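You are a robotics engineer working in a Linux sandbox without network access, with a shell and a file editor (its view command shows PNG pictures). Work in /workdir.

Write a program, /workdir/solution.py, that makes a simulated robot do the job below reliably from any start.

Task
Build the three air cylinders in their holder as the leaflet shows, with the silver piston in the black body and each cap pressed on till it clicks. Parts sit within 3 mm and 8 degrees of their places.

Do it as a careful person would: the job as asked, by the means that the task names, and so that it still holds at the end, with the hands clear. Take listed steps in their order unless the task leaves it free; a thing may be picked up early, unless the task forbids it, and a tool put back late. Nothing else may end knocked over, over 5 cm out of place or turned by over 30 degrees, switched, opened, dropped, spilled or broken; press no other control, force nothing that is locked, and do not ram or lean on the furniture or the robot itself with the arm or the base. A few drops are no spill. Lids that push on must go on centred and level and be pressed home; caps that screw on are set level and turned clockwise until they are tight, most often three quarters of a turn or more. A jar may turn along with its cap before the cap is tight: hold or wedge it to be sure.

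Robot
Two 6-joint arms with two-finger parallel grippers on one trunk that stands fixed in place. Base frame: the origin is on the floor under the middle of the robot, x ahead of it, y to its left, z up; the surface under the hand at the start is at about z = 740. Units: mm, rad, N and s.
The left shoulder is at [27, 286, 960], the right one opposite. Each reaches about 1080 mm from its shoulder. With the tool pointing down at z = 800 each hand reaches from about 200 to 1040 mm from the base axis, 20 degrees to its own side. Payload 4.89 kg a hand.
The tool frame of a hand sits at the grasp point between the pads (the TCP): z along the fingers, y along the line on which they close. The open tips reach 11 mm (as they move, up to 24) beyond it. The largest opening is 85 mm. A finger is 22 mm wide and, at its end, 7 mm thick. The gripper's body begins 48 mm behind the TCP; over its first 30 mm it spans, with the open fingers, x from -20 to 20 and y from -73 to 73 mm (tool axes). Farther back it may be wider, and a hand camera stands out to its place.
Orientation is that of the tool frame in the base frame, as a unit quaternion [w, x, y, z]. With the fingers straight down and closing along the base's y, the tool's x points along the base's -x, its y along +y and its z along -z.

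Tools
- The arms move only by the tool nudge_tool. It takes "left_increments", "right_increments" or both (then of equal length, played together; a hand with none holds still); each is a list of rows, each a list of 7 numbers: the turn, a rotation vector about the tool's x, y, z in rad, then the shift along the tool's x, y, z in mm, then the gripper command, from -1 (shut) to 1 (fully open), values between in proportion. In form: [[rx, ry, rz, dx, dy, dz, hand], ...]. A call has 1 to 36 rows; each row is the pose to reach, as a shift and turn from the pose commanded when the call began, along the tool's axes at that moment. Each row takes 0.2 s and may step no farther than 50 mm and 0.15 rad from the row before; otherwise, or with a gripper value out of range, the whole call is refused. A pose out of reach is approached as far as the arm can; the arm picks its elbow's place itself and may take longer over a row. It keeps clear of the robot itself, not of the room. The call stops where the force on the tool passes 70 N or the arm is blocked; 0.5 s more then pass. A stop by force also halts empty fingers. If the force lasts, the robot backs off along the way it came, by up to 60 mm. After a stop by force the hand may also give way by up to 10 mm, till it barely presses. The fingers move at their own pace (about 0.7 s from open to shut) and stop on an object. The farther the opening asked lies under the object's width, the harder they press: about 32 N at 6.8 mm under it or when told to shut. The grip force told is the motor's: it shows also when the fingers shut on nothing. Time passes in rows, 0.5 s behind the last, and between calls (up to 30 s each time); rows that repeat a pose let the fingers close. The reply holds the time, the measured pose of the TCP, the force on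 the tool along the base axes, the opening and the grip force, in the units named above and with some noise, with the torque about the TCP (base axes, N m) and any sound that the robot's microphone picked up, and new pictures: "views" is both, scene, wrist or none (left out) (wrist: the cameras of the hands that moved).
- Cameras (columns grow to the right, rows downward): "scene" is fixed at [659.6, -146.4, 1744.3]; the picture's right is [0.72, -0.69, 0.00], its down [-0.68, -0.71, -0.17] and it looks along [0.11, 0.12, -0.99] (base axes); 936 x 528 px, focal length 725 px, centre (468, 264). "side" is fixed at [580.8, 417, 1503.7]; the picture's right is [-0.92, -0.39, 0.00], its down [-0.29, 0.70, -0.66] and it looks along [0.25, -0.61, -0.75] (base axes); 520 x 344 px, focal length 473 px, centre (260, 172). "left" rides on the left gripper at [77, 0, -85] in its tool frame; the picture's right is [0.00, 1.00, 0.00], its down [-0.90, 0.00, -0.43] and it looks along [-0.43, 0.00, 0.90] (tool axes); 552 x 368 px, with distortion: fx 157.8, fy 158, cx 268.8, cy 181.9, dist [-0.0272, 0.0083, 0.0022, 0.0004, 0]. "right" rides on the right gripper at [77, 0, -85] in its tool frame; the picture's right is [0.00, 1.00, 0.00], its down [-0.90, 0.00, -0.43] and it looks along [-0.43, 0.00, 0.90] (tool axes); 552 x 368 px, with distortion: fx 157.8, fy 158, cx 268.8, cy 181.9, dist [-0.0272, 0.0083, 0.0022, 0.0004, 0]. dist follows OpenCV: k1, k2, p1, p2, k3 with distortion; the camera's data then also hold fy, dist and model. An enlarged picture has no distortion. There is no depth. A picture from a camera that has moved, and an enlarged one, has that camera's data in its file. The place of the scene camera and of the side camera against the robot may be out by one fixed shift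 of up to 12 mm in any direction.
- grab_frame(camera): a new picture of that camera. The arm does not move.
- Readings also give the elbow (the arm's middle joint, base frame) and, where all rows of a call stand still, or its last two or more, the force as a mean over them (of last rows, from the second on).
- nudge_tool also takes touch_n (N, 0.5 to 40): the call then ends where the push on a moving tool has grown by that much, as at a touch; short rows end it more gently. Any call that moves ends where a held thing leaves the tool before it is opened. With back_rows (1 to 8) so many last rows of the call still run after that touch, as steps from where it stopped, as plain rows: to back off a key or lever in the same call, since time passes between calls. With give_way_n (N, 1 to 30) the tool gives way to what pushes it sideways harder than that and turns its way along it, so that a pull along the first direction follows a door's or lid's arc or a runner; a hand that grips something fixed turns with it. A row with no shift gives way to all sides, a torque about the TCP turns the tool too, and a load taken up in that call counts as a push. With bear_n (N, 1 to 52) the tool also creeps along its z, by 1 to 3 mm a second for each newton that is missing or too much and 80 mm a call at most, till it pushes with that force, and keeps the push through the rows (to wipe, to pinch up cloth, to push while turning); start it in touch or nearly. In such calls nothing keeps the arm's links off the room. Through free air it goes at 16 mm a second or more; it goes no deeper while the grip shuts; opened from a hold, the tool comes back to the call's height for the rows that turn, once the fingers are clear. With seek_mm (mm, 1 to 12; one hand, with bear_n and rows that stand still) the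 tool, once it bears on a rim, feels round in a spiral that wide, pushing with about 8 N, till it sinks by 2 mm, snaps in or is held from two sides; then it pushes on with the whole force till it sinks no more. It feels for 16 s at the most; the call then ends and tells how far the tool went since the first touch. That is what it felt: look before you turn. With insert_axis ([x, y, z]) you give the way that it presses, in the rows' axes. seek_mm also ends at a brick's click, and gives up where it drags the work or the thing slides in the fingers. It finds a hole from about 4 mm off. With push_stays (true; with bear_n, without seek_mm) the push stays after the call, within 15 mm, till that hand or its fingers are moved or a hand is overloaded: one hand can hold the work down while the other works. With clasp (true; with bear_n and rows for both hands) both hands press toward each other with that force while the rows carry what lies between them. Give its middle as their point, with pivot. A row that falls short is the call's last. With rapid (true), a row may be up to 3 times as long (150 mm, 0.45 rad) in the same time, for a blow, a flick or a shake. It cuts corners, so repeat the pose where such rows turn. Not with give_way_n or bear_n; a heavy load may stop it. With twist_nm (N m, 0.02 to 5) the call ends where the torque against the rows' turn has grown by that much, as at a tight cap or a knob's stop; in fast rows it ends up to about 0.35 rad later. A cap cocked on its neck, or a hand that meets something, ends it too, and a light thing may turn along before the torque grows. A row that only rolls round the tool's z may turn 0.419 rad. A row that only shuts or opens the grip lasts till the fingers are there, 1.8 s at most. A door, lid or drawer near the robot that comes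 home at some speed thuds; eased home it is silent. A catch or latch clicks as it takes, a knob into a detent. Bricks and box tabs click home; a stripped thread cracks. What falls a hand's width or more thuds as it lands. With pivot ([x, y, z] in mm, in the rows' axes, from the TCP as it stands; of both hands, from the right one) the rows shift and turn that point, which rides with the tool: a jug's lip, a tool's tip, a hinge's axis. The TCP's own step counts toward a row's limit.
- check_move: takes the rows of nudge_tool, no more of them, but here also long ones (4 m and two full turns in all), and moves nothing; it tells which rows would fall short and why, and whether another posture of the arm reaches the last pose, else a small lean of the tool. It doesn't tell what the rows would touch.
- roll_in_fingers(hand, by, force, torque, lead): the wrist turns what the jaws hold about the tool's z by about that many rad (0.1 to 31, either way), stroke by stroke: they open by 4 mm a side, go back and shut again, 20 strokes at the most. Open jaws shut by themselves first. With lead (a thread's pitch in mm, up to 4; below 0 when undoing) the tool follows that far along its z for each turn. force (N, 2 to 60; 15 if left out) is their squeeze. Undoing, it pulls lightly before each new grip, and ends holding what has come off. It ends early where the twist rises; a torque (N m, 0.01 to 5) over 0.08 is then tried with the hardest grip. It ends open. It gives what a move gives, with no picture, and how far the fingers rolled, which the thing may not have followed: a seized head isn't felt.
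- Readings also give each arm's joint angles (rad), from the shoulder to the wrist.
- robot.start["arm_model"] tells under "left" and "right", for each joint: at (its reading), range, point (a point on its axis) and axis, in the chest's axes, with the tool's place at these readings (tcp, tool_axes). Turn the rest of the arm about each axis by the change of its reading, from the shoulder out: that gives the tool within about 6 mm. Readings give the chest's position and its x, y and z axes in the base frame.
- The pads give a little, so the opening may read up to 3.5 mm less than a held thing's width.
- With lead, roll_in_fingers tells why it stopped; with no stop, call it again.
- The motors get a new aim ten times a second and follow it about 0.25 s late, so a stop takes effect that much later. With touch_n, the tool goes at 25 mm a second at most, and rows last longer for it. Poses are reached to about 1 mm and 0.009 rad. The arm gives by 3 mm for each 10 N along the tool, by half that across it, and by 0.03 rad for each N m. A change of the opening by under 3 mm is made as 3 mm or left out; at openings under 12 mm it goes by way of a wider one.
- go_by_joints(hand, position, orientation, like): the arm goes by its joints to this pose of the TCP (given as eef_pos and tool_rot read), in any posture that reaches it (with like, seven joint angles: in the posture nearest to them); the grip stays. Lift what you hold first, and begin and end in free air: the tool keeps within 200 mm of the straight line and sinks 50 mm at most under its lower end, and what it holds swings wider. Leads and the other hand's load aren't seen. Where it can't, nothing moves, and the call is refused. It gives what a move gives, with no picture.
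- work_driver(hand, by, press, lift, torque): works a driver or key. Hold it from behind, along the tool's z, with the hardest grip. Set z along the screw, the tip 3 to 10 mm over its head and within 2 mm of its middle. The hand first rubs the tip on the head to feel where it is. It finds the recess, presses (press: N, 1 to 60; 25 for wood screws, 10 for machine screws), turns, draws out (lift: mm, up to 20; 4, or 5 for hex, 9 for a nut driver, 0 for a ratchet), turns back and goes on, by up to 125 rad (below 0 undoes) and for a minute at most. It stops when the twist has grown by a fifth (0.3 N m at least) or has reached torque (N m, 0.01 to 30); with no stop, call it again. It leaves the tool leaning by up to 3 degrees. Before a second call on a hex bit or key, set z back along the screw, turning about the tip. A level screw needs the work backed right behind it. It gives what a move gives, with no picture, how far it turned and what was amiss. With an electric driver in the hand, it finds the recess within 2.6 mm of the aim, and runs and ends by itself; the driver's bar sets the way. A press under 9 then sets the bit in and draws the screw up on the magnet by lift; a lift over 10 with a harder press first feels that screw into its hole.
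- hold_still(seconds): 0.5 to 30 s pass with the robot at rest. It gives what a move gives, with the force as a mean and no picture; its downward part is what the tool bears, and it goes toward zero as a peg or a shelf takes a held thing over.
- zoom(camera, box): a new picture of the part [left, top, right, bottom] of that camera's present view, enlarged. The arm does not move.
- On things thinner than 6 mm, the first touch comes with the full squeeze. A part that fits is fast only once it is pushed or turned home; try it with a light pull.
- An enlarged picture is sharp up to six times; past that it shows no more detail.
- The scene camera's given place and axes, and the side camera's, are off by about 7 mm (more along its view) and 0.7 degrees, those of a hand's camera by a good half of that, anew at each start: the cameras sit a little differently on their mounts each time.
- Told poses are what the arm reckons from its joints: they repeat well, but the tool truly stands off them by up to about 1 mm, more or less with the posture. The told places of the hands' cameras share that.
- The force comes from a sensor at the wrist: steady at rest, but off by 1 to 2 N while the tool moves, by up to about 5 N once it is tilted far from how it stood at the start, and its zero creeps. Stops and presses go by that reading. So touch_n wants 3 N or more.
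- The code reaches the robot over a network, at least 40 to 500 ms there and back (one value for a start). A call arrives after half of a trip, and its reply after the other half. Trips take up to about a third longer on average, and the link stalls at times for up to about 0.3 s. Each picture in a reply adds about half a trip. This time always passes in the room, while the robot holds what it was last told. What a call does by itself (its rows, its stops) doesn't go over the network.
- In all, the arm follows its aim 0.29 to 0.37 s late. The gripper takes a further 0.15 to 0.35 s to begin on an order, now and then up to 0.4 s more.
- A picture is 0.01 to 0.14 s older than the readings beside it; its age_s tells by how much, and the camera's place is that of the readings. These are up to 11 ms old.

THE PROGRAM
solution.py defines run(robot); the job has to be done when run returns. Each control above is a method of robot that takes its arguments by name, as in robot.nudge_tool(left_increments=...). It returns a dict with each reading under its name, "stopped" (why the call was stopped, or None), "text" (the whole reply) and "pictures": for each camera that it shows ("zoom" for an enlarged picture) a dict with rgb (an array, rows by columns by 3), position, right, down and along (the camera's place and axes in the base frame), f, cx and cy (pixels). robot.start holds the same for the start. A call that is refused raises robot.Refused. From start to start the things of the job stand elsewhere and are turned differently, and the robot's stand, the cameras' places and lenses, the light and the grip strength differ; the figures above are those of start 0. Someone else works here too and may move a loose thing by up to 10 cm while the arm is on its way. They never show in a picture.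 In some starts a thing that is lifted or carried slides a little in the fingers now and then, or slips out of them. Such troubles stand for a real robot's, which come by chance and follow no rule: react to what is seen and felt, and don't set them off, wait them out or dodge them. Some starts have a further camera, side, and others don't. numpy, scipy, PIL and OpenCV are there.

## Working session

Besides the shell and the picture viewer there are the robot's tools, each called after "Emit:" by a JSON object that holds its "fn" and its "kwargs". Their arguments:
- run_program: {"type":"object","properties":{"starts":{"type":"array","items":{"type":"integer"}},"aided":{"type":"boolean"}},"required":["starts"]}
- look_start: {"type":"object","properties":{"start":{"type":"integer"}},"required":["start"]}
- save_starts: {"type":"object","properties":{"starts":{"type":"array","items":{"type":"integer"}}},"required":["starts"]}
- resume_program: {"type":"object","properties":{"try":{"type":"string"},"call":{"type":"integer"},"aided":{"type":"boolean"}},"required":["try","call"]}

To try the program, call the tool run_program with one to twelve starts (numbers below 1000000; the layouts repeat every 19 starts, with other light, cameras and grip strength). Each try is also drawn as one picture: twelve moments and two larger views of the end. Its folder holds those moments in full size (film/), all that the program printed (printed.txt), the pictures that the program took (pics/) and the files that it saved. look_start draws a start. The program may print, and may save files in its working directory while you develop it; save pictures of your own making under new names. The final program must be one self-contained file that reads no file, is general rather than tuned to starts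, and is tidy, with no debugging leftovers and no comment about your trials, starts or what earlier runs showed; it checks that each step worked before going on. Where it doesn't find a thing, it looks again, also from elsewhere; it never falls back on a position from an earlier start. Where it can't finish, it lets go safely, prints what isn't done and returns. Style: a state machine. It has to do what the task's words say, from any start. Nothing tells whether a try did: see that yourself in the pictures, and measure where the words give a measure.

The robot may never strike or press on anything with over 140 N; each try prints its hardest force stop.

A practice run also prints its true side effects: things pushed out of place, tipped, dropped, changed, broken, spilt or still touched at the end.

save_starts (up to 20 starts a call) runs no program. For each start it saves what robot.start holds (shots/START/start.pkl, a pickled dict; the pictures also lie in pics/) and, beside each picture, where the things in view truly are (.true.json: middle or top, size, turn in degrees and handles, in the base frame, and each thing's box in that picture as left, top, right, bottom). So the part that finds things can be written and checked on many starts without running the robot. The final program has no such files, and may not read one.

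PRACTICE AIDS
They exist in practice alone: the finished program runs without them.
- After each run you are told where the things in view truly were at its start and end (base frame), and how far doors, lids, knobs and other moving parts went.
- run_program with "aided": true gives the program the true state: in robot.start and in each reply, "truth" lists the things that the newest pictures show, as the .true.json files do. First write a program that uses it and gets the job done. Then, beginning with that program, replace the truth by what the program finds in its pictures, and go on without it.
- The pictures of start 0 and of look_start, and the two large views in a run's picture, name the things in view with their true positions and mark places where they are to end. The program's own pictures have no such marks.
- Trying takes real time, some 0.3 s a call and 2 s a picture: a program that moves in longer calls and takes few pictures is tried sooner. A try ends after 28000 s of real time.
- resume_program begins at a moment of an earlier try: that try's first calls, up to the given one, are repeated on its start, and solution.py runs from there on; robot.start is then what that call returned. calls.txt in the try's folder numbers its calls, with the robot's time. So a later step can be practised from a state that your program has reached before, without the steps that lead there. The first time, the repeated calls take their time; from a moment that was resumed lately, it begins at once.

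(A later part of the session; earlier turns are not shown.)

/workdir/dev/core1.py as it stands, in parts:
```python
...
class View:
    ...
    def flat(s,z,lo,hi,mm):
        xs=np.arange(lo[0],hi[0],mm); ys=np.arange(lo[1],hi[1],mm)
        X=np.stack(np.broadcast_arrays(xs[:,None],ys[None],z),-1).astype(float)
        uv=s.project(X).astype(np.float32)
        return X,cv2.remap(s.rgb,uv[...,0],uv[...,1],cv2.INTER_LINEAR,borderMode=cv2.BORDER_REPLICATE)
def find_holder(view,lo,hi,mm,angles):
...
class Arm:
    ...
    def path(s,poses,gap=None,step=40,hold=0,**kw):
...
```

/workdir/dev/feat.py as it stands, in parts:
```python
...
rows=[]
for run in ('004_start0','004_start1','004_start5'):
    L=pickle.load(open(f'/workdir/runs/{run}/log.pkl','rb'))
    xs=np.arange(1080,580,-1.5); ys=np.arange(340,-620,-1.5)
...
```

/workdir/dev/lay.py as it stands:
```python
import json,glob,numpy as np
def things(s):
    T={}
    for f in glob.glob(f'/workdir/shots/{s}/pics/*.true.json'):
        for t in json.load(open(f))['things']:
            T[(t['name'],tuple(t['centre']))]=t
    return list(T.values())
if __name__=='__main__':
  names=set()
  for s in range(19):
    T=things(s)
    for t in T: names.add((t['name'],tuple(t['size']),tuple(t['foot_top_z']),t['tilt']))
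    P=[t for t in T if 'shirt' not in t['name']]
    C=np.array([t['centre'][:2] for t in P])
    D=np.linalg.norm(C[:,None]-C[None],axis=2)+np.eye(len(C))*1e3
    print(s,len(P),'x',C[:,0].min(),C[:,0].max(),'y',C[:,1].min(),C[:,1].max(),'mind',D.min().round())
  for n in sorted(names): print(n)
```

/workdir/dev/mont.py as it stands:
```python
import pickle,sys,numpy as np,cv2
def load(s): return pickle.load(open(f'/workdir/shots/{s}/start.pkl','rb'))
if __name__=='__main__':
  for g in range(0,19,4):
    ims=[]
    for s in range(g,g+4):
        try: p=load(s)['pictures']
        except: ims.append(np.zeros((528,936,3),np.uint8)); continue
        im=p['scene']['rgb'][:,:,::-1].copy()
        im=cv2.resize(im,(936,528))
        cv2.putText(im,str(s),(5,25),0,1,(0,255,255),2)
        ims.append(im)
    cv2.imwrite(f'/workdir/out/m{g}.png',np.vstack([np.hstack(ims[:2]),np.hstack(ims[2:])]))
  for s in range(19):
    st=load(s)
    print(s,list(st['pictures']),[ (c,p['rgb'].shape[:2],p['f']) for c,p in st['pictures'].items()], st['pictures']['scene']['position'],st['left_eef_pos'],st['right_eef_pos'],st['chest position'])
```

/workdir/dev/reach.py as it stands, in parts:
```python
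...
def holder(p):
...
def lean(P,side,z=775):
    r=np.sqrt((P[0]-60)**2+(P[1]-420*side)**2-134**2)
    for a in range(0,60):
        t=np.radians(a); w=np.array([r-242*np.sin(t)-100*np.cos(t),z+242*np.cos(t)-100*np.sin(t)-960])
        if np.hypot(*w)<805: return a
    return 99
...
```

View /workdir/out/a.png

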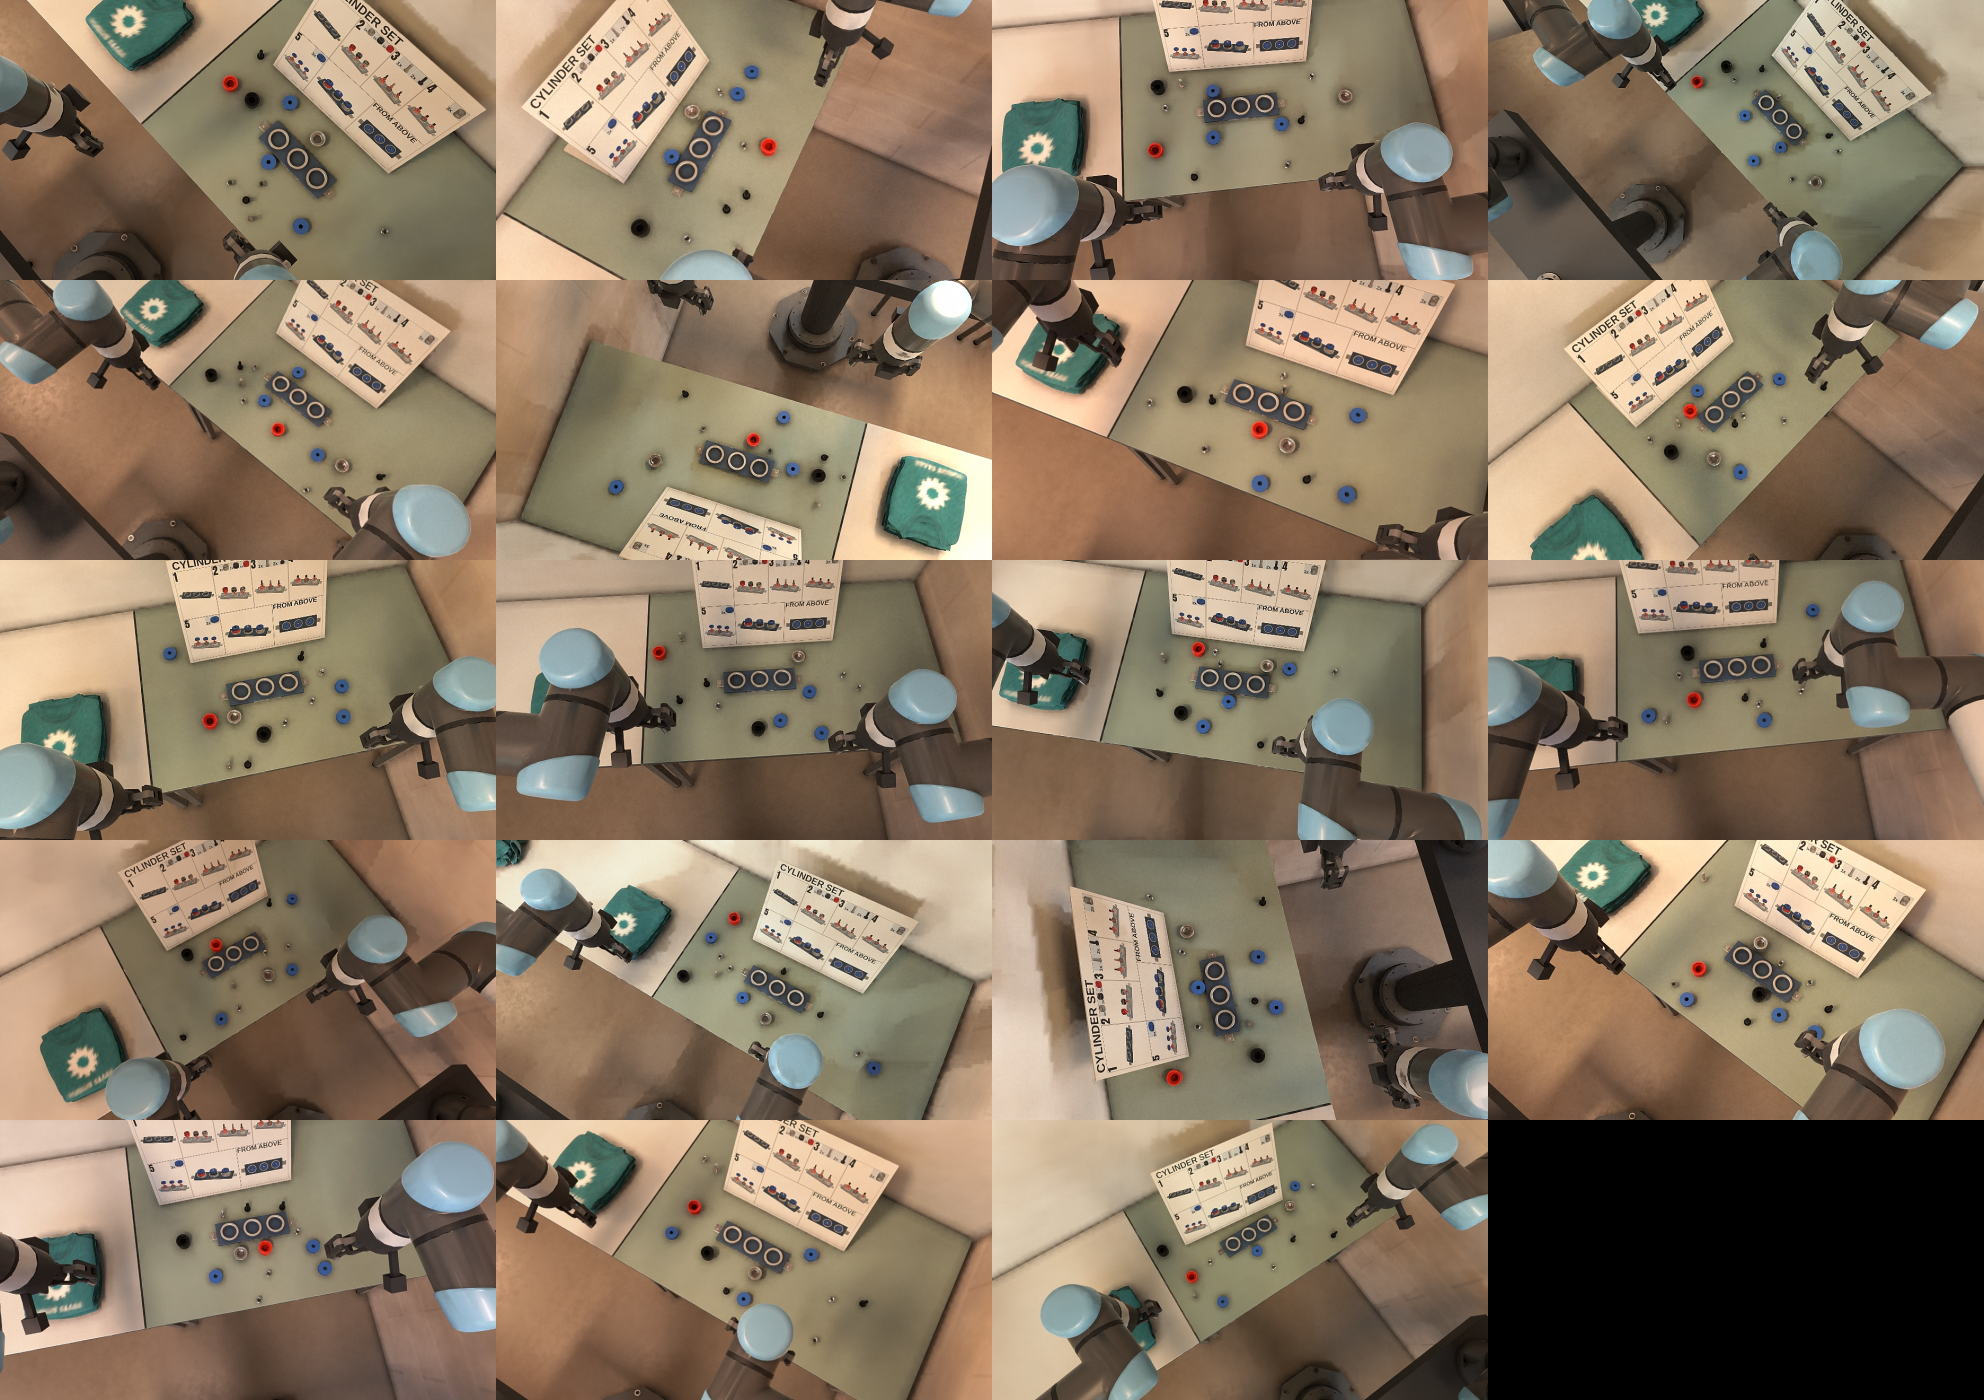

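```bash
cd /workdir/dev; cat > /tmp/m.py <<'E'
import sys; sys.path.insert(0,'/workdir/dev')
from mont import load
from lay import things
from core1 import *
st=load(0); v=View(st['pictures']['scene'])
def ray(v,u): return v.axes@np.r_[(np.array(u)-v.c)/v.f,1]
def at(v,u,k,val): d=ray(v,u); return v.pos+d*(val-v.pos[k])/d[k]
a=at(v,(515,123),2,742); b=at(v,(734,326),2,742); print(a,b,at(v,(917,207),1,b[1]), at(v,(600,0),1,a[1]))
print(find_holder(v,(560,-600),(1100,400),2.,np.radians(np.arange(-30,31,2))))
L=pickle.load(open('/workdir/runs/004_start0/log.pkl','rb'))
for t in ('scenez','cal','top'):
    l=[l for l in L if l['tag']==t][0]; print(t,{k:(v.shape if k=='rgb' else v) for k,v in l['pic'].items()})
print(set(t['name'] for s in range(19) for t in things(s)))
print([k for k in st])
ims=[]
for s in range(19):
    v=View(load(s)['pictures']['scene']); sc,x,y,an=find_holder(v,(560,-600),(1100,400),2.,np.radians(np.arange(-30,31,2)))
    X,im=v.flat(742,(x-260,y-620),(x+300,y+420),2.2); im=im[::-1,::-1,::-1].copy()
    cv2.line(im,(0,int(170/2.2)),(999,int(170/2.2)),(0,255,255))
    for yy in (200,-200): cv2.line(im,(int((420-yy)/2.2),0),(int((420-yy)/2.2),90),(0,255,255))
    ims.append(im[:254,:472])
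    print(s,round(sc,2),x,y,round(an,2),[(t['name'][:9],int(t['centre'][0]-x),int(t['centre'][1]-y)) for t in things(s) if t['centre'][0]>x+70 and 'shirt' not in t['name']])
ims.append(ims[0]*0)
cv2.imwrite('/workdir/out/a.png',np.vstack([np.hstack(ims[i:i+4]) for i in range(0,20,4)]))
E
python /tmp/m.py
```

```text
[968.88  77.7  742.  ] [ 981.44 -341.72  742.  ] [1134.96 -341.72  992.51] [1098.04   77.7   923.81]
(np.float32(3.15839), np.float64(834.0), np.float64(-150.0), np.float64(0.0))
scenez {'position': array([ 659.6, -146.4, 1744.3]), 'right': array([ 0.72, -0.69,  0.  ]), 'down': array([-0.68, -0.71, -0.17]), 'along': array([ 0.11,  0.12, -0.99]), 'f': 1450.7, 'cx': 936.0, 'cy': 528.0, 'age_s': 0.034, 'rgb': (528, 936, 3)}
cal {'position': array([772.7, -71.1, 917.4]), 'right': array([ 0.99, -0.16, -0.01]), 'down': array([-0.15, -0.9 ,  0.42]), 'along': array([-0.07, -0.41, -0.91]), 'f': 370.8, 'cx': 116.1, 'cy': 202.0, 'age_s': 0.041, 'rgb': (372, 552, 3)}
top {'position': array([834. , 112.9, 925.4]), 'right': array([0.37, 0.93, 0.  ]), 'down': array([ 0.8 , -0.31,  0.52]), 'along': array([ 0.48, -0.19, -0.86]), 'f': 805.4, 'cx': 275.0, 'cy': 576.3, 'age_s': 0.022, 'rgb': (372, 552, 3)}
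{'black cylinder body', 'red cylinder body', 'folded teal t-shirt', 'silver piston', 'return spring', 'silver cylinder body', 'blue cylinder cap', 'black piston'}
['stopped', 'text', 'time', 'left_eef_pos', 'left_tool_rot', 'left_contact_force', 'left_wrist_torque', 'left_finger_gap', 'left_grip_force', 'left_joint angles', 'left_elbow', 'right_eef_pos', 'right_tool_rot', 'right_contact_force', 'right_wrist_torque', 'right_finger_gap', 'right_grip_force', 'right_joint angles', 'right_elbow', 'chest position', 'chest axes', 'pictures', 'arm_model']
0 3.16 834.0 -150.0 0.0 [('black pis', 134, 260), ('silver cy', 79, -9), ('blue cyli', 98, 110)]
1 3.12 840.0 -16.0 0.0 []
2 3.22 848.0 -68.0 0.0 [('black cyl', 80, 246), ('silver pi', 83, 176)]
3 3.28 850.0 -106.0 0.0 [('black pis', 71, -172)]
4 2.71 860.0 -74.0 0.0 []
5 3.31 838.0 -168.0 0.0 [('silver cy', 72, -229), ('blue cyli', 181, -316)]
6 2.76 852.0 -70.0 0.0 [('return sp', 79, 0)]
7 2.99 842.0 -4.0 0.0 [('return sp', 78, 251), ('blue cyli', 93, 44)]
8 2.95 826.0 -160.0 0.0 [('black pis', 91, -129), ('blue cyli', 182, 256)]
9 3.0 838.0 -58.0 0.0 [('red cylin', 113, 306), ('silver pi', 166, 238)]
10 3.2 830.0 -104.0 0.0 [('red cylin', 98, 114), ('return sp', 88, -309), ('silver cy', 71, -102), ('return sp', 99, 62), ('blue cyli', 76, -171)]
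11 3.0 854.0 -146.0 0.0 [('blue cyli', 153, -266)]
12 3.05 844.0 -160.0 0.0 [('black cyl', 77, 138), ('black pis', 99, -214)]
13 3.03 846.0 -164.0 0.0 [('red cylin', 146, 260)]
14 3.17 846.0 -108.0 0.0 [('red cylin', 160, 190), ('return sp', 73, 70), ('return sp', 135, -331), ('return sp', 74, -147)]
15 3.22 834.0 -54.0 0.0 [('silver pi', 142, 314)]
16 3.06 846.0 -56.0 0.0 []
17 2.97 830.0 -118.0 0.0 [('return sp', 194, 292), ('silver pi', 180, 236), ('blue cyli', 73, -155)]
18 3.01 848.0 -54.0 0.0 [('black cyl', 111, 296)]
```

View /workdir/out/a.png

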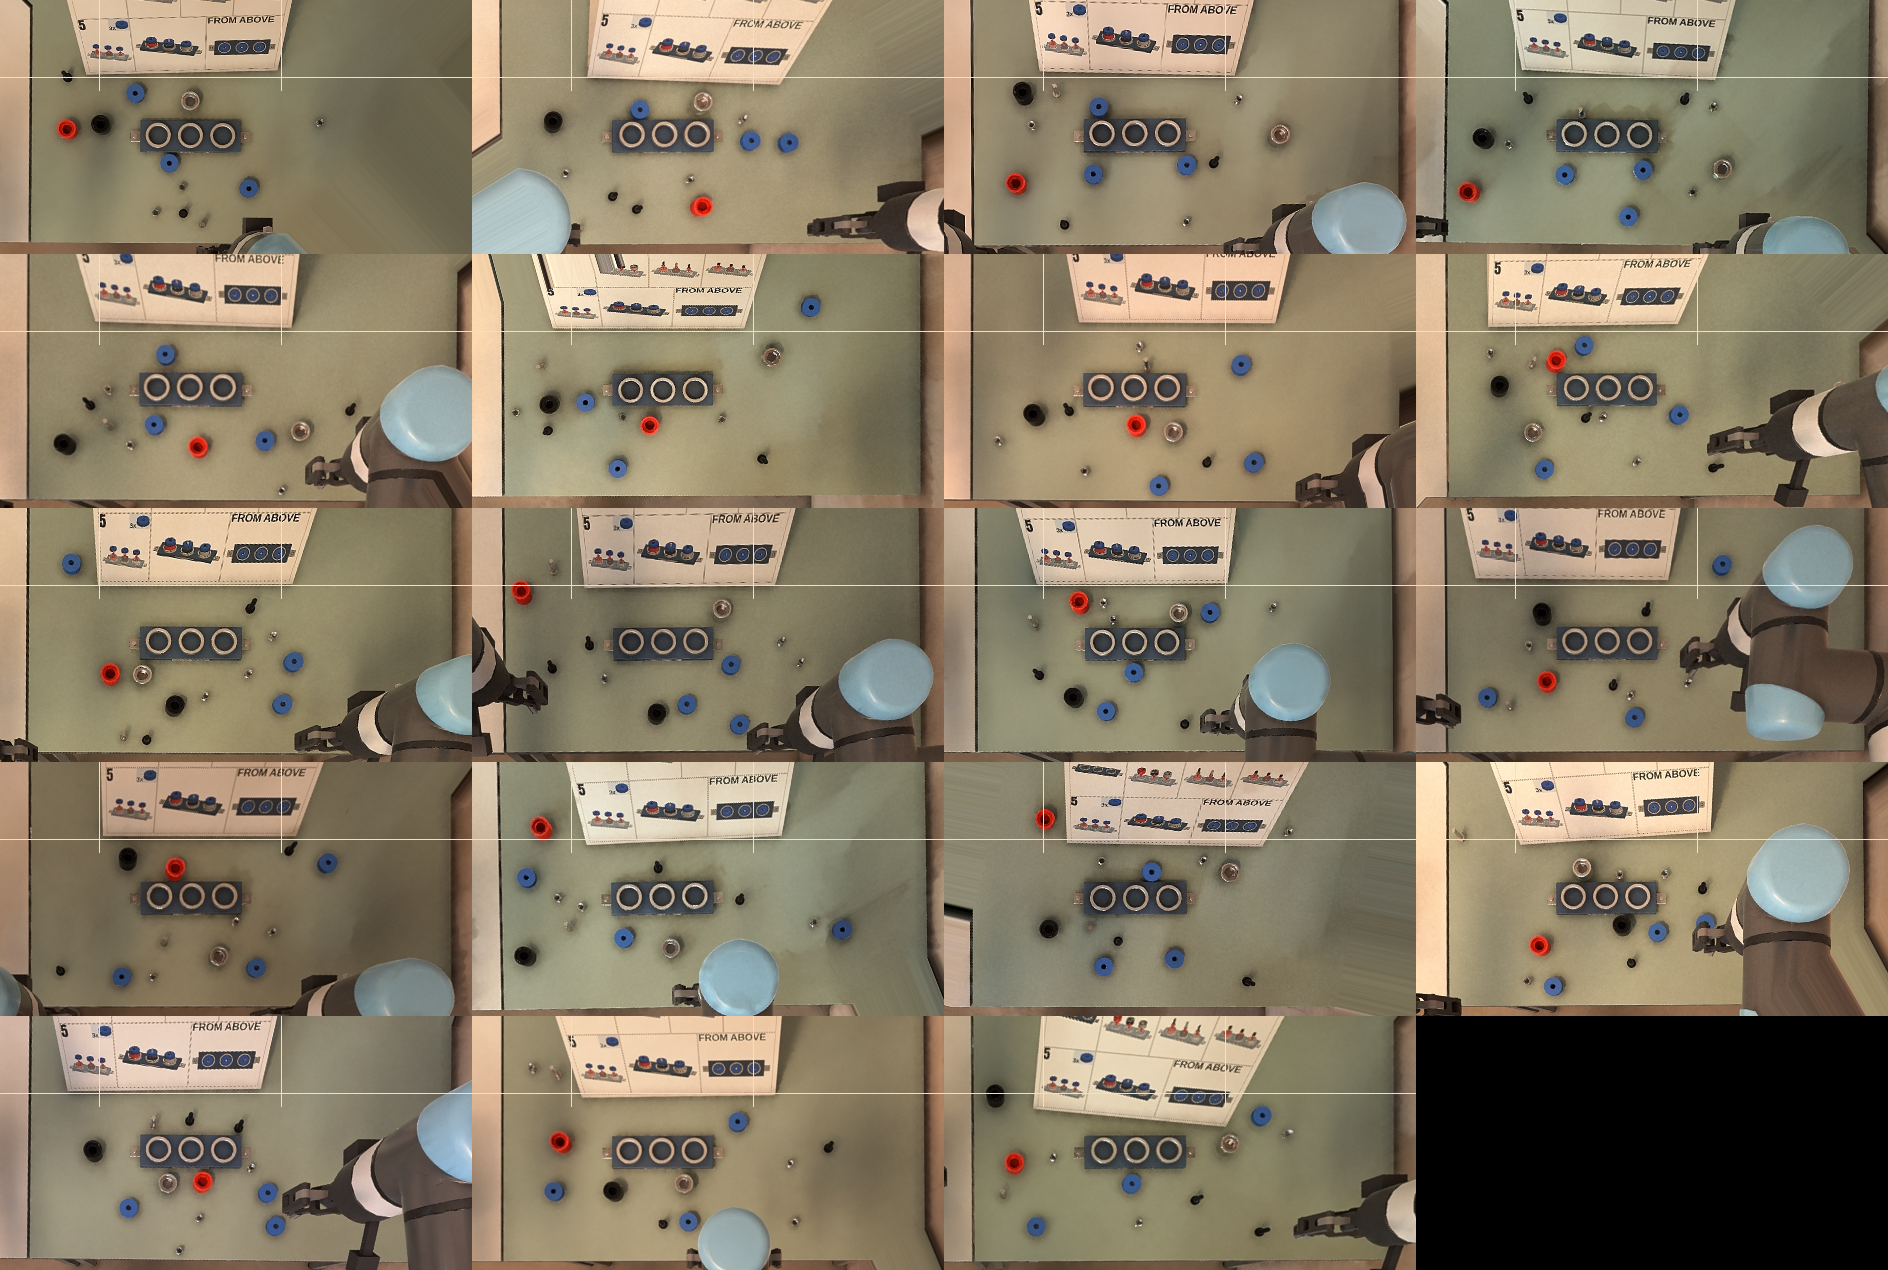

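```bash
mkdir -p /workdir/src; cd /workdir/src; df -h /workdir | tail -1; cat > a_vision.py <<'E'
"""Builds three air cylinders in their holder: bodies, pistons, springs, caps.

The scene camera gives a rough map. Each hand camera is calibrated on the holder's rings and then
measures the parts on the table, in the fingers and in the holder by fitting their outlines.
Lengths are in mm, angles in rad, forces in N; places are in the base frame unless said otherwise.
"""

import itertools
import math
from dataclasses import dataclass, replace
from enum import Enum, auto

import cv2
import numpy as np
from scipy import ndimage
from scipy.optimize import least_squares
from scipy.spatial.transform import Rotation

AHEAD, LEFT, UP = np.eye(3)
TABLE_Z = 740.0
WORK_AREA = np.array([[560.0, -720.0], [1100.0, 420.0]])


# ------------------------------------------------------------------------------------ geometry

def unit(v):
    v = np.asarray(v, float)
    return v / np.maximum(np.linalg.norm(v, axis=-1, keepdims=True), 1e-9)


def turn(rotvec):
    return Rotation.from_rotvec(rotvec).as_matrix()


def at_height(point, z):
    return np.array([point[0], point[1], z])


def circle(count):
    angles = (np.arange(count) + 0.5) * 2 * math.pi / count
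    return np.stack([np.cos(angles), np.sin(angles), 0 * angles], 1)


def grid(*axes):
    return np.stack(np.meshgrid(*axes, indexing="ij"), -1).astype(float)


def spread(radius, step):
    count = round(radius / step)
    return np.arange(-count, count + 1) * step


def tool_axes(yaw, lean=0.0):
    """Fingers down, camera behind them, their tips swung forward by lean."""
    return turn(UP * yaw) @ turn(-LEFT * lean) @ np.diag([-1.0, 1.0, -1.0])


def tip_reach(gap):
    """How far the fingertips stand beyond the TCP."""
    return float(np.interp(gap, [0, 14, 30, 40, 50, 60, 85], [24.4, 24.4, 23.5, 22.5, 21.0, 18.9, 11.2]))


def finger_boxes(gap):
    """Pads, brackets, links and housing as (low corner, high corner) in the tool frame."""
    inner, tip = gap / 2, tip_reach(gap)
    half = np.array([[(-11.5, inner - 0.8, -20), (11.5, inner + 8, tip + 0.7)],
                     [(-9, inner + 5, -40), (9, inner + 15, tip - 7)],
                     [(-15, inner - 0.8, -70), (15, inner + 38, tip - 35)],
                     [(-25, 0, -200), (25, 75, -45)]])
    return np.concatenate([half, half * [1, -1, 1]])


# ----------------------------------------------------------------------------------- the parts

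@dataclass(frozen=True, eq=False)
class Kind:
    """A round part. Heights count from its foot."""
    name: str
    paint: str
    radius: float
    height: float
    solids: tuple           # (inner radius, outer radius, from, to): what blocks the view
    rims: tuple             # (radius, height) of the circular edges
    walls: tuple            # (radius, from, to) of the cylinders that draw a silhouette
    grip_width: float = 0.0
    grip_height: float = 0.0    # lowest corner of the fingers
    entry_z: float = 0.0        # foot when it first meets its mate
    release_z: float = 0.0      # foot when the fingers can bring it no deeper
    home_z: float = 0.0         # foot in the finished cylinder


def body_kind(paint, bore):
    return Kind(f"{paint} body", paint, 20, 25,
                solids=((16.8, 19.4, 0.5, 24.5), (bore + 1, 19.4, 0.5, 20.7)),
                rims=((20, 0.5), (20, 24.4), (16, 24.4), (bore, 20)), walls=((20, 0.5, 24.4),),
                grip_width=40, grip_height=12.5, entry_z=759, release_z=750, home_z=750)


def piston_kind(paint, head):
    return Kind(f"{paint} piston", paint, head, 40,
                solids=((0, head - 0.4, 0.4, 5.7), (0, 4.7, 5, 37), (0, 3.9, 36, 39.8)),
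                rims=((head, 0.3), (head, 6), (4.1, 40)), walls=((5, 7, 37),),
                grip_width=10, grip_height=24.5, entry_z=771, release_z=754, home_z=754)


BODIES = (body_kind("red", 10.5), body_kind("black", 8.5), body_kind("silver", 10.5))
BLACK_PISTON, SILVER_PISTON = piston_kind("black", 10), piston_kind("silver", 8)
SPRING = Kind("spring", "silver", 7.3, 16, solids=((6.3, 6.9, 1, 15),),
              rims=((7.3, 0.8), (7.3, 15.3), (6, 15.3)), walls=((7.3, 1, 15),),
              grip_width=14.5, grip_height=6, entry_z=794, release_z=769, home_z=760)
CAP = Kind("cap", "blue", 20, 15, solids=((6.5, 19.2, 4.3, 14.7),),
           rims=((19.8, 15), (5.8, 14.5), (20, 4)), walls=((20, 4, 15),),
           grip_width=40, grip_height=6, entry_z=794, release_z=772.5, home_z=771)
RING = Kind("ring", "silver", 27, 9, solids=((21.5, 26.5, 0, 8),), rims=((20.58, 7.6), (26.98, 8.4)), walls=())
KINDS = (*BODIES, BLACK_PISTON, SILVER_PISTON, SPRING, CAP)


@dataclass(eq=False)
class Part:
    kind: Kind
    foot: np.ndarray
    axis: np.ndarray = None
    score: float = 0.0

    def __post_init__(self):
        self.axis = UP if self.axis is None else unit(self.axis)

    @property
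    def centre(self):
        return self.foot + self.axis * self.kind.height / 2

    def moved(self, shift=0.0, rotation=np.eye(3)):
        """A copy, turned about its centre and shifted."""
        axis = rotation @ self.axis
        return replace(self, foot=self.centre + shift - axis * self.kind.height / 2, axis=axis)

    def distance(self, points):
        """From the points to the enclosing cylinder; below zero inside it."""
        offset = points - self.centre
        along = offset @ self.axis
        across = np.linalg.norm(offset - along[..., None] * self.axis, axis=-1)
        return np.maximum(across - self.kind.radius, abs(along) - self.kind.height / 2)

    def hides(self, points, eye):
        start, ray = points - self.foot, unit(eye - points)
        start_z, ray_z = start @ self.axis, ray @ self.axis
        ray_z = np.where(abs(ray_z) < 1e-6, 1e-6, ray_z)
        start, ray = start - start_z[:, None] * self.axis, ray - ray_z[:, None] * self.axis
        a, b, c = (ray * ray).sum(1) + 1e-12, (start * ray).sum(1), (start * start).sum(1)
        hidden = np.zeros(len(points), bool)
        for inner, outer, low, high in self.kind.solids:
            enter, leave = np.maximum(np.sort([(low - start_z) / ray_z, (high - start_z) / ray_z], 0), 0)
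            t = np.stack([enter, leave, np.clip(-b / a, enter, leave)])
            squares = (a * t + 2 * b) * t + c
            hidden |= (leave > enter) & (squares.min(0) < outer ** 2) & (squares.max(0) > inner ** 2)
        return hidden

    def frame(self, eye):
        """Own axes as rows: toward the eye, sideways, along the part."""
        side = unit(np.cross(self.axis, eye - self.foot + 1e-3))
        return np.stack([np.cross(side, self.axis), side, self.axis])

    def outline(self, view, step, others=()):
        """The edge points that the view shows, and their normals in the picture."""
        frame = self.frame(view.position)
        eye = frame @ (view.position - self.foot)
        points, tangents = [], []
        for radius, z in self.kind.rims:
            spokes = circle(max(12, int(2 * math.pi * radius / step)))
            points.append(radius * spokes + z * UP)
            tangents.append(np.cross(UP, spokes))
        for (radius, low, high), side in itertools.product(self.kind.walls, (1, -1)):
            if eye[0] > 1.2 * radius:
                count, cosine = int((high - low) * unit(eye)[0] / step), radius / eye[0]
                heights = np.linspace(low, high, count + 2)[1:-1, None]
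                points.append(radius * np.array([cosine, side * math.sqrt(1 - cosine ** 2), 0]) + heights * UP)
                tangents.append(np.tile(UP, (count, 1)))
        points, tangents = np.vstack(points) @ frame + self.foot, np.vstack(tangents) @ frame
        seen = view.shows(points, (self, *others))
        points, tangents = points[seen], tangents[seen]
        along = unit(view.project(points + 0.1 * tangents) - view.project(points))
        return points, np.stack([along[:, 1], -along[:, 0]], 1)

    def filling(self, view):
        """Points inside the part's material that the view covers."""
        points = np.vstack([circle(12) * (inner + outer) / 2 + z * UP
                            for inner, outer, low, high in self.kind.solids
                            for z in np.linspace(low, high, 5)[1:-1]])
        points = points @ self.frame(view.position) + self.foot
        return points[view.shows(points)]


@dataclass
class Holder:
    """The plate with three rings; seat 0 is the left one."""
    x: float
    y: float
    yaw: float
    PITCH = 70.0
    FLOOR_Z = 750.0
    RIM_Z = 758.4

    @property
    def centre(self):
        return np.array([self.x, self.y, self.FLOOR_Z])

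    def ring(self, seat):
        return Part(RING, self.centre + turn(UP * self.yaw) @ LEFT * self.PITCH * (1 - seat))

    def rings(self):
        return [self.ring(seat) for seat in range(3)]

    def outside(self, points):
        """Level distance from the plate and its two screw tabs."""
        local = abs((points - self.centre) @ turn(UP * self.yaw))[..., :2]
        return np.minimum((local - [36, 112]).max(-1), (local - [14, 137]).max(-1))

    def distance(self, points):
        plate = np.maximum(self.outside(points), points[..., 2] - self.FLOOR_Z - 1)
        return np.min([plate] + [ring.distance(points) for ring in self.rings()], 0)


@dataclass
class Leaflet:
    """An A3 card that leans back, given by the middle of its lower edge."""
    x: float
    y: float
    yaw: float
    HALF_WIDTH = 210.0
    LEAN = 0.52

    @property
    def axes(self):
        """Columns: into the card, to the left, up its face."""
        return turn(UP * self.yaw) @ turn(LEFT * self.LEAN)

    def local(self, points):
        return (points - [self.x, self.y, TABLE_Z]) @ self.axes

    def distance(self, points):
        """To the card and the space behind it."""
        local = self.local(points)
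        return np.maximum(-local[..., 0], abs(local[..., 1]) - self.HALF_WIDTH)

    def hides(self, points, eye):
        points, eye = self.local(points), self.local(eye)
        crossing = eye + (points - eye) * (eye[0] / (eye[0] - points[..., :1]))
        return (points[..., 0] > 0) & (abs(crossing[..., 1]) < self.HALF_WIDTH) & (crossing[..., 2] > 0)


# -------------------------------------------------------------------------------------- vision

OPPONENT_COLOURS = np.array([[0.58, 0.58, 0.58], [1.6, -1.6, 0.0], [0.6, 0.6, -1.2]], np.float32)
FAINT_EDGE = 0.05


def sample(image, pixels):
    pixels = np.asarray(pixels, np.float32)
    values = cv2.remap(image, pixels.reshape(-1, pixels.shape[-2], 2), None, cv2.INTER_LINEAR,
                       borderMode=cv2.BORDER_REPLICATE)
    return values.reshape(pixels.shape[:-1] + image.shape[2:])


def edge_tensor(rgb, sigma):
    """Per pixel: the edge energy, and its share in the two doubled-angle directions."""
    image = cv2.GaussianBlur(np.sqrt(rgb.astype(np.float32) + 4) @ OPPONENT_COLOURS.T, (0, 0), sigma)
    gx, gy = (cv2.Sobel(image, -1, *order) * (sigma / 8) for order in ((1, 0), (0, 1)))
    return np.dstack([(gx * gx + gy * gy).sum(2), (gx * gx - gy * gy).sum(2), 2 * (gx * gy).sum(2)])


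def aligned(tensor, normals):
    """Edge energy across the normals less that along them."""
    return (tensor[..., 1] * (normals[:, 0] ** 2 - normals[:, 1] ** 2)
            + tensor[..., 2] * 2 * normals[:, 0] * normals[:, 1])


def redness(rgb):
    return np.log((rgb[..., 0] + 8.0) / (rgb[..., 1] + 8.0))


class View:
    """A picture without distortion and the pose of its camera."""

    def __init__(self, picture, correction=np.zeros(6), hand=None):
        self.rgb, self.focal = picture["rgb"], picture["f"]
        self.middle = np.array([picture["cx"], picture["cy"]])
        self.told_position = np.array(picture["position"], float)
        axes = np.stack([picture["right"], picture["down"], picture["along"]], 1)
        self.told_axes = Rotation.from_matrix(axes).as_matrix()
        self.hand = hand
        self.tensors = {}
        self.correct(correction)

    def correct(self, correction):
        """Applies a shift and a turn along the camera's own axes."""
        self.position = self.told_position + self.told_axes @ correction[:3]
        self.axes = self.told_axes @ turn(correction[3:])

    def project(self, points):
        local = (points - self.position) @ self.axes
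        return local[..., :2] / np.maximum(local[..., 2:], 1e-3) * self.focal + self.middle

    def pixels_per_mm(self, point):
        return self.focal / ((point - self.position) @ self.axes[:, 2])

    def colours(self, points):
        return sample(self.rgb, self.project(points)).astype(np.float32)

    def tensor(self, sigma):
        sigma = max(1.0, round(sigma * 2) / 2)
        if sigma not in self.tensors:
            self.tensors[sigma] = edge_tensor(self.rgb, sigma)
        return self.tensors[sigma]

    def shows(self, points, blockers=()):
        pixels = self.project(points)
        seen = ((pixels > 2) & (pixels < np.array(self.rgb.shape[1::-1]) - 3)).all(-1)
        for blocker in blockers:
            seen &= ~blocker.hides(points, self.position)
        if self.hand is not None:
            position, axes, gap = self.hand
            eye, rays = (self.position - position) @ axes, (points - self.position) @ axes + 1e-9
            for corners in finger_boxes(gap):
                a, b = (corners[0] - eye) / rays, (corners[1] - eye) / rays
                enter, leave = np.minimum(a, b).max(-1), np.maximum(a, b).min(-1)
                seen &= ~((enter < leave) & (enter < 1) & (leave > 0))
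        return seen


def search(part, views, shifts, blur, others=()):
    """The copy of the part, among those shifted so, whose outline lies best on edges; scored -1 to 1."""
    scores = np.zeros(len(shifts))
    for view in views:
        points, normals = part.outline(view, 1.5, others)
        if len(points) >= 12:
            tensor = view.tensor(blur * view.pixels_per_mm(part.centre))
            tensor = sample(tensor, view.project(points + shifts[:, None]))
            scores += (aligned(tensor, normals) / (tensor[..., 0] + FAINT_EDGE ** 2)).mean(1) / len(views)
    return replace(part.moved(shifts[scores.argmax()]), score=float(scores.max()))


def search_level(part, views, radius, step, others=()):
    shifts = grid(spread(radius, step), spread(radius, step), [0]).reshape(-1, 3)
    return search(part, views, shifts, step / 2, others)


def nearest_edges(view, points, normals, span):
    """For each outline point the edge pixel across it, within about span mm, and a weight in mm per pixel."""
    scale = view.pixels_per_mm(points.mean(0))
    steps, pixels = spread(span * scale + 1, 0.5), view.project(points)
    tensor = sample(view.tensor(1), pixels + steps[:, None, None] * normals)
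    energy = np.maximum(tensor[..., 0] + aligned(tensor, normals), 0) / 2
    strength = np.sqrt(energy)
    before, here, after = strength[:-2], strength[1:-1], strength[2:]
    peaks = (here >= before) & (here > after) & (energy > 0.72 * tensor[..., 0])[1:-1]
    merit = peaks * np.sqrt(here) * np.exp(-(steps[1:-1, None] / (span * scale)) ** 2)
    best = merit.argmax(0), np.arange(len(points))
    curvature = np.minimum(before - 2 * here + after, -1e-9)[best]
    offset = steps[1:-1][best[0]] + 0.25 * np.clip((before - after)[best] / curvature, -1, 1)
    return pixels + offset[:, None] * normals, peaks[best] * here[best] / (here[best] + 0.08) / scale


def refine(part, views, freedoms, others=(), spans=(1.2, 0.7, 0.5)):
    """Fits the outline to the edges. Each row of freedoms is a likely shift and turn of the part."""
    amounts = np.zeros(len(freedoms))

    def posed(amounts):
        motion = amounts @ freedoms
        return part.moved(motion[:3], turn(motion[3:]))

    for span in spans:
        now, matches = posed(amounts), []
        for view in views:
            points, normals = now.outline(view, 0.6, others)
            if len(points) >= 12:
                matches.append((view, points, normals, *nearest_edges(view, points, normals, span)))

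        def misfit(change):
            motion = change @ freedoms
            errors = [0.3 * (amounts + change)]
            for view, points, normals, edges, weights in matches:
                points = (points - now.centre) @ turn(motion[3:]).T + now.centre + motion[:3]
                errors.append(((view.project(points) - edges) * normals).sum(1) * weights)
            return np.concatenate(errors)

        amounts = amounts + least_squares(misfit, 0 * amounts, loss="soft_l1", f_scale=span / 6).x
    return search(posed(amounts), views, np.zeros((1, 3)), 0.25, others)


def shift_freedoms(level, upward):
    return np.diag([level, level, upward, 0, 0, 0])[:3]


def paint_share(part, view, ground):
    """The share of the part's area that has its paint, next to a table of the colour ground."""
    points = part.filling(view)
    if len(points) < 8:
        return 0.0
    red, green, blue = (view.colours(points) + 4).T / (ground[:, None] + 4)
    paints = {"red": (red > 2 * green) & (red > 0.5), "blue": (blue > 2 * red) & (blue > 0.7)}
    coloured = paints["red"] | paints["blue"]
    paints["black"] = ~coloured & (np.maximum(green, blue) < 0.55)
    if part.kind.paint == "silver":
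        return float(np.mean(~coloured) * min(1, 2 * np.mean(~paints["black"])))
    return float(paints[part.kind.paint].mean())


def find_holder(view, middle, half_size, step, yaws):
    """The best row of three bright rings in this area, and its contrast."""
    plane = grid(*(m + spread(h, step) for m, h in zip(middle, half_size)), [Holder.RIM_Z])[:, :, 0]
    image = np.log(view.colours(plane)[..., 0] + 10)
    radii = np.linalg.norm(grid(spread(34, step), spread(34, step)), axis=-1)

    def band(inner, outer):
        kernel = ((radii >= inner) & (radii < outer)).astype(np.float32)
        return cv2.filter2D(image, -1, kernel / kernel.sum())

    rings = band(21.5, 26.5) - np.maximum(band(0, 18), band(29, 33))
    found = []
    for yaw in yaws:
        pitch = Holder.PITCH / step * np.array([-math.sin(yaw), math.cos(yaw)])
        row = (rings + ndimage.shift(rings, pitch, order=1) + ndimage.shift(rings, -pitch, order=1)) / 3
        x, y, _ = plane.reshape(-1, 3)[row.argmax()]
        found.append((Holder(x, y, yaw), float(row.max())))
    return max(found, key=lambda pair: pair[1])


def find_leaflet(view, holder):
    """The card behind the holder, by the step from table to paper along its lower edge and corners."""
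    width = Leaflet.HALF_WIDTH
    border = [(0, y, 0) for y in spread(width - 10, 20)]
    border += [(0, side * width, z) for side in (1, -1) for z in range(15, 100, 10)]
    inward = np.array([UP if z == 0 else -np.sign(y) * LEFT for _, y, z in border])
    places = grid(holder.x + np.arange(40, 260, 3), holder.y + spread(200, 4), [TABLE_Z]).reshape(-1, 1, 3)
    found = []
    for yaw in holder.yaw + spread(0.24, 0.02):
        axes = Leaflet(0, 0, yaw).axes
        paper, table = (np.log(view.colours(places + (border + side * 4 * inward) @ axes.T)[..., 0] + 10)
                        for side in (1, -1))
        contrast = np.clip(paper - table, -0.4, 0.4).mean(1)
        found.append((contrast.max(), Leaflet(*places[contrast.argmax(), 0, :2], yaw)))
    return max(found, key=lambda pair: pair[0])[1]


def table_redness(view, holder):
    """The table's hue in this camera, taken next to the holder."""
    points = grid(holder.x + spread(80, 4), holder.y + spread(180, 4), [TABLE_Z]).reshape(-1, 3)
    points = points[view.shows(points) & (holder.outside(points) > 8)]
    return float(np.percentile(redness(view.colours(points)), 40))


def round_spots(view, area):
    """Places in the area where edges run round a small or a large circle."""
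    plane = grid(np.arange(*area[:, 0]), np.arange(*area[:, 1]), [TABLE_Z + 12])[:, :, 0]
    seen = view.shows(plane[::4, ::4]).repeat(4, 0).repeat(4, 1)[:len(plane), :plane.shape[1]]
    if not seen.any():
        return []
    crop = ndimage.find_objects(seen.astype(int))[0]
    plane, seen = plane[crop], seen[crop]
    tensor = edge_tensor(view.colours(plane), 1.5)
    flow = tensor[..., 1:] * (seen / (tensor[..., 0] + 4 * FAINT_EDGE ** 2))[..., None]
    down, right = np.mgrid[-25:26, -25:26]
    spots = []
    for inner, outer in ((4, 10), (18, 22)):
        band = (np.hypot(down, right) >= inner) & (np.hypot(down, right) <= outer)
        kernel = band * np.exp(2j * np.arctan2(down, right)) / band.sum()
        roundness = cv2.filter2D(flow[..., 0], -1, kernel.real) + cv2.filter2D(flow[..., 1], -1, kernel.imag)
        peaks = (roundness == ndimage.maximum_filter(roundness, 17)) & (roundness > 0.15) & seen
        spots += [(point, outer) for point in plane[peaks]]
    return spots


def find_parts(view, area, hue, holder, leaflet):
    """Upright parts on the table, each with a score; overlapping readings are still included."""
    found = []
    for spot, size in round_spots(view, area):
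        around = at_height(spot, TABLE_Z) + circle(48) * (size + 14)
        around = around[view.shows(around, [leaflet]) & (holder.outside(around) > 0)]
        if len(around) < 12 or holder.outside(spot) < 0 or leaflet.hides(spot, view.position):
            continue
        colours = view.colours(around)
        bare = abs(redness(colours) - hue) < 0.11
        if bare.mean() < 0.4:
            continue
        for kind in KINDS:
            if (kind.radius > 15) == (size > 15):
                part = search_level(Part(kind, at_height(spot, TABLE_Z)), [view], 12, 2)
                part = search_level(part, [view], 1.5, 0.5)
                part.score *= paint_share(part, view, np.median(colours[bare], 0))
                if part.score > 0.2 and holder.outside(part.foot) > kind.radius - 10:
                    found.append(part)
    return found


def best_readings(parts):
    """Of readings that overlap, the one that explains the most."""
    kept = []
    for part in sorted(parts, key=lambda p: -p.score * math.sqrt(p.kind.radius) * (p.score > 0.4) - p.score):
        if all(other.distance(part.centre) > part.kind.radius - 3 for other in kept):
            kept.append(part)
    return kept
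E
cat > ../dev/t1.py <<'E'
import sys,time,pickle; sys.path[:0]=['/workdir/src','/workdir/dev']
from a_vision import *
from mont import load
from lay import things
np.set_printoptions(suppress=True,precision=2,linewidth=200)
NAME={'black cylinder body':'black body','red cylinder body':'red body','silver cylinder body':'silver body','return spring':'spring','blue cylinder cap':'cap','silver piston':'silver piston','black piston':'black piston'}
def report(tag,P,T,tol=22):
    T=[t for t in T if t['name'] in NAME]; good=[];bad=[];used=set()
    for p in P:
        d=[np.linalg.norm(np.array(t['centre'][:2])-p.foot[:2]) for t in T]; i=int(np.argmin(d))
        if d[i]<tol and NAME[T[i]['name']]==p.kind.name and i not in used: good.append(p); used.add(i)
        else: bad.append((p.kind.name,round(p.score,2),p.foot[:2].round().tolist(),NAME[T[i]['name']] if d[i]<tol else ''))
    print(tag,'ok',len(good),'min',[(p.kind.name,round(p.score,2)) for p in sorted(good,key=lambda p:p.score)[:2]],'MISS',[(NAME[t['name']],t['centre'][:2]) for i,t in enumerate(T) if i not in used],'BAD',bad)
if __name__=='__main__':
  for run,s in (('004_start0',0),('004_start1',1),('004_start5',5)):
    L=pickle.load(open(f'/workdir/runs/{run}/log.pkl','rb')); t0=time.time()
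    v=View(L[0]['pic']); h,c=find_holder(v,WORK_AREA.mean(0),(270,570),2,spread(.5,.035)); t1=time.time(); lf=find_leaflet(v,h); hue=table_redness(v,h); t2=time.time()
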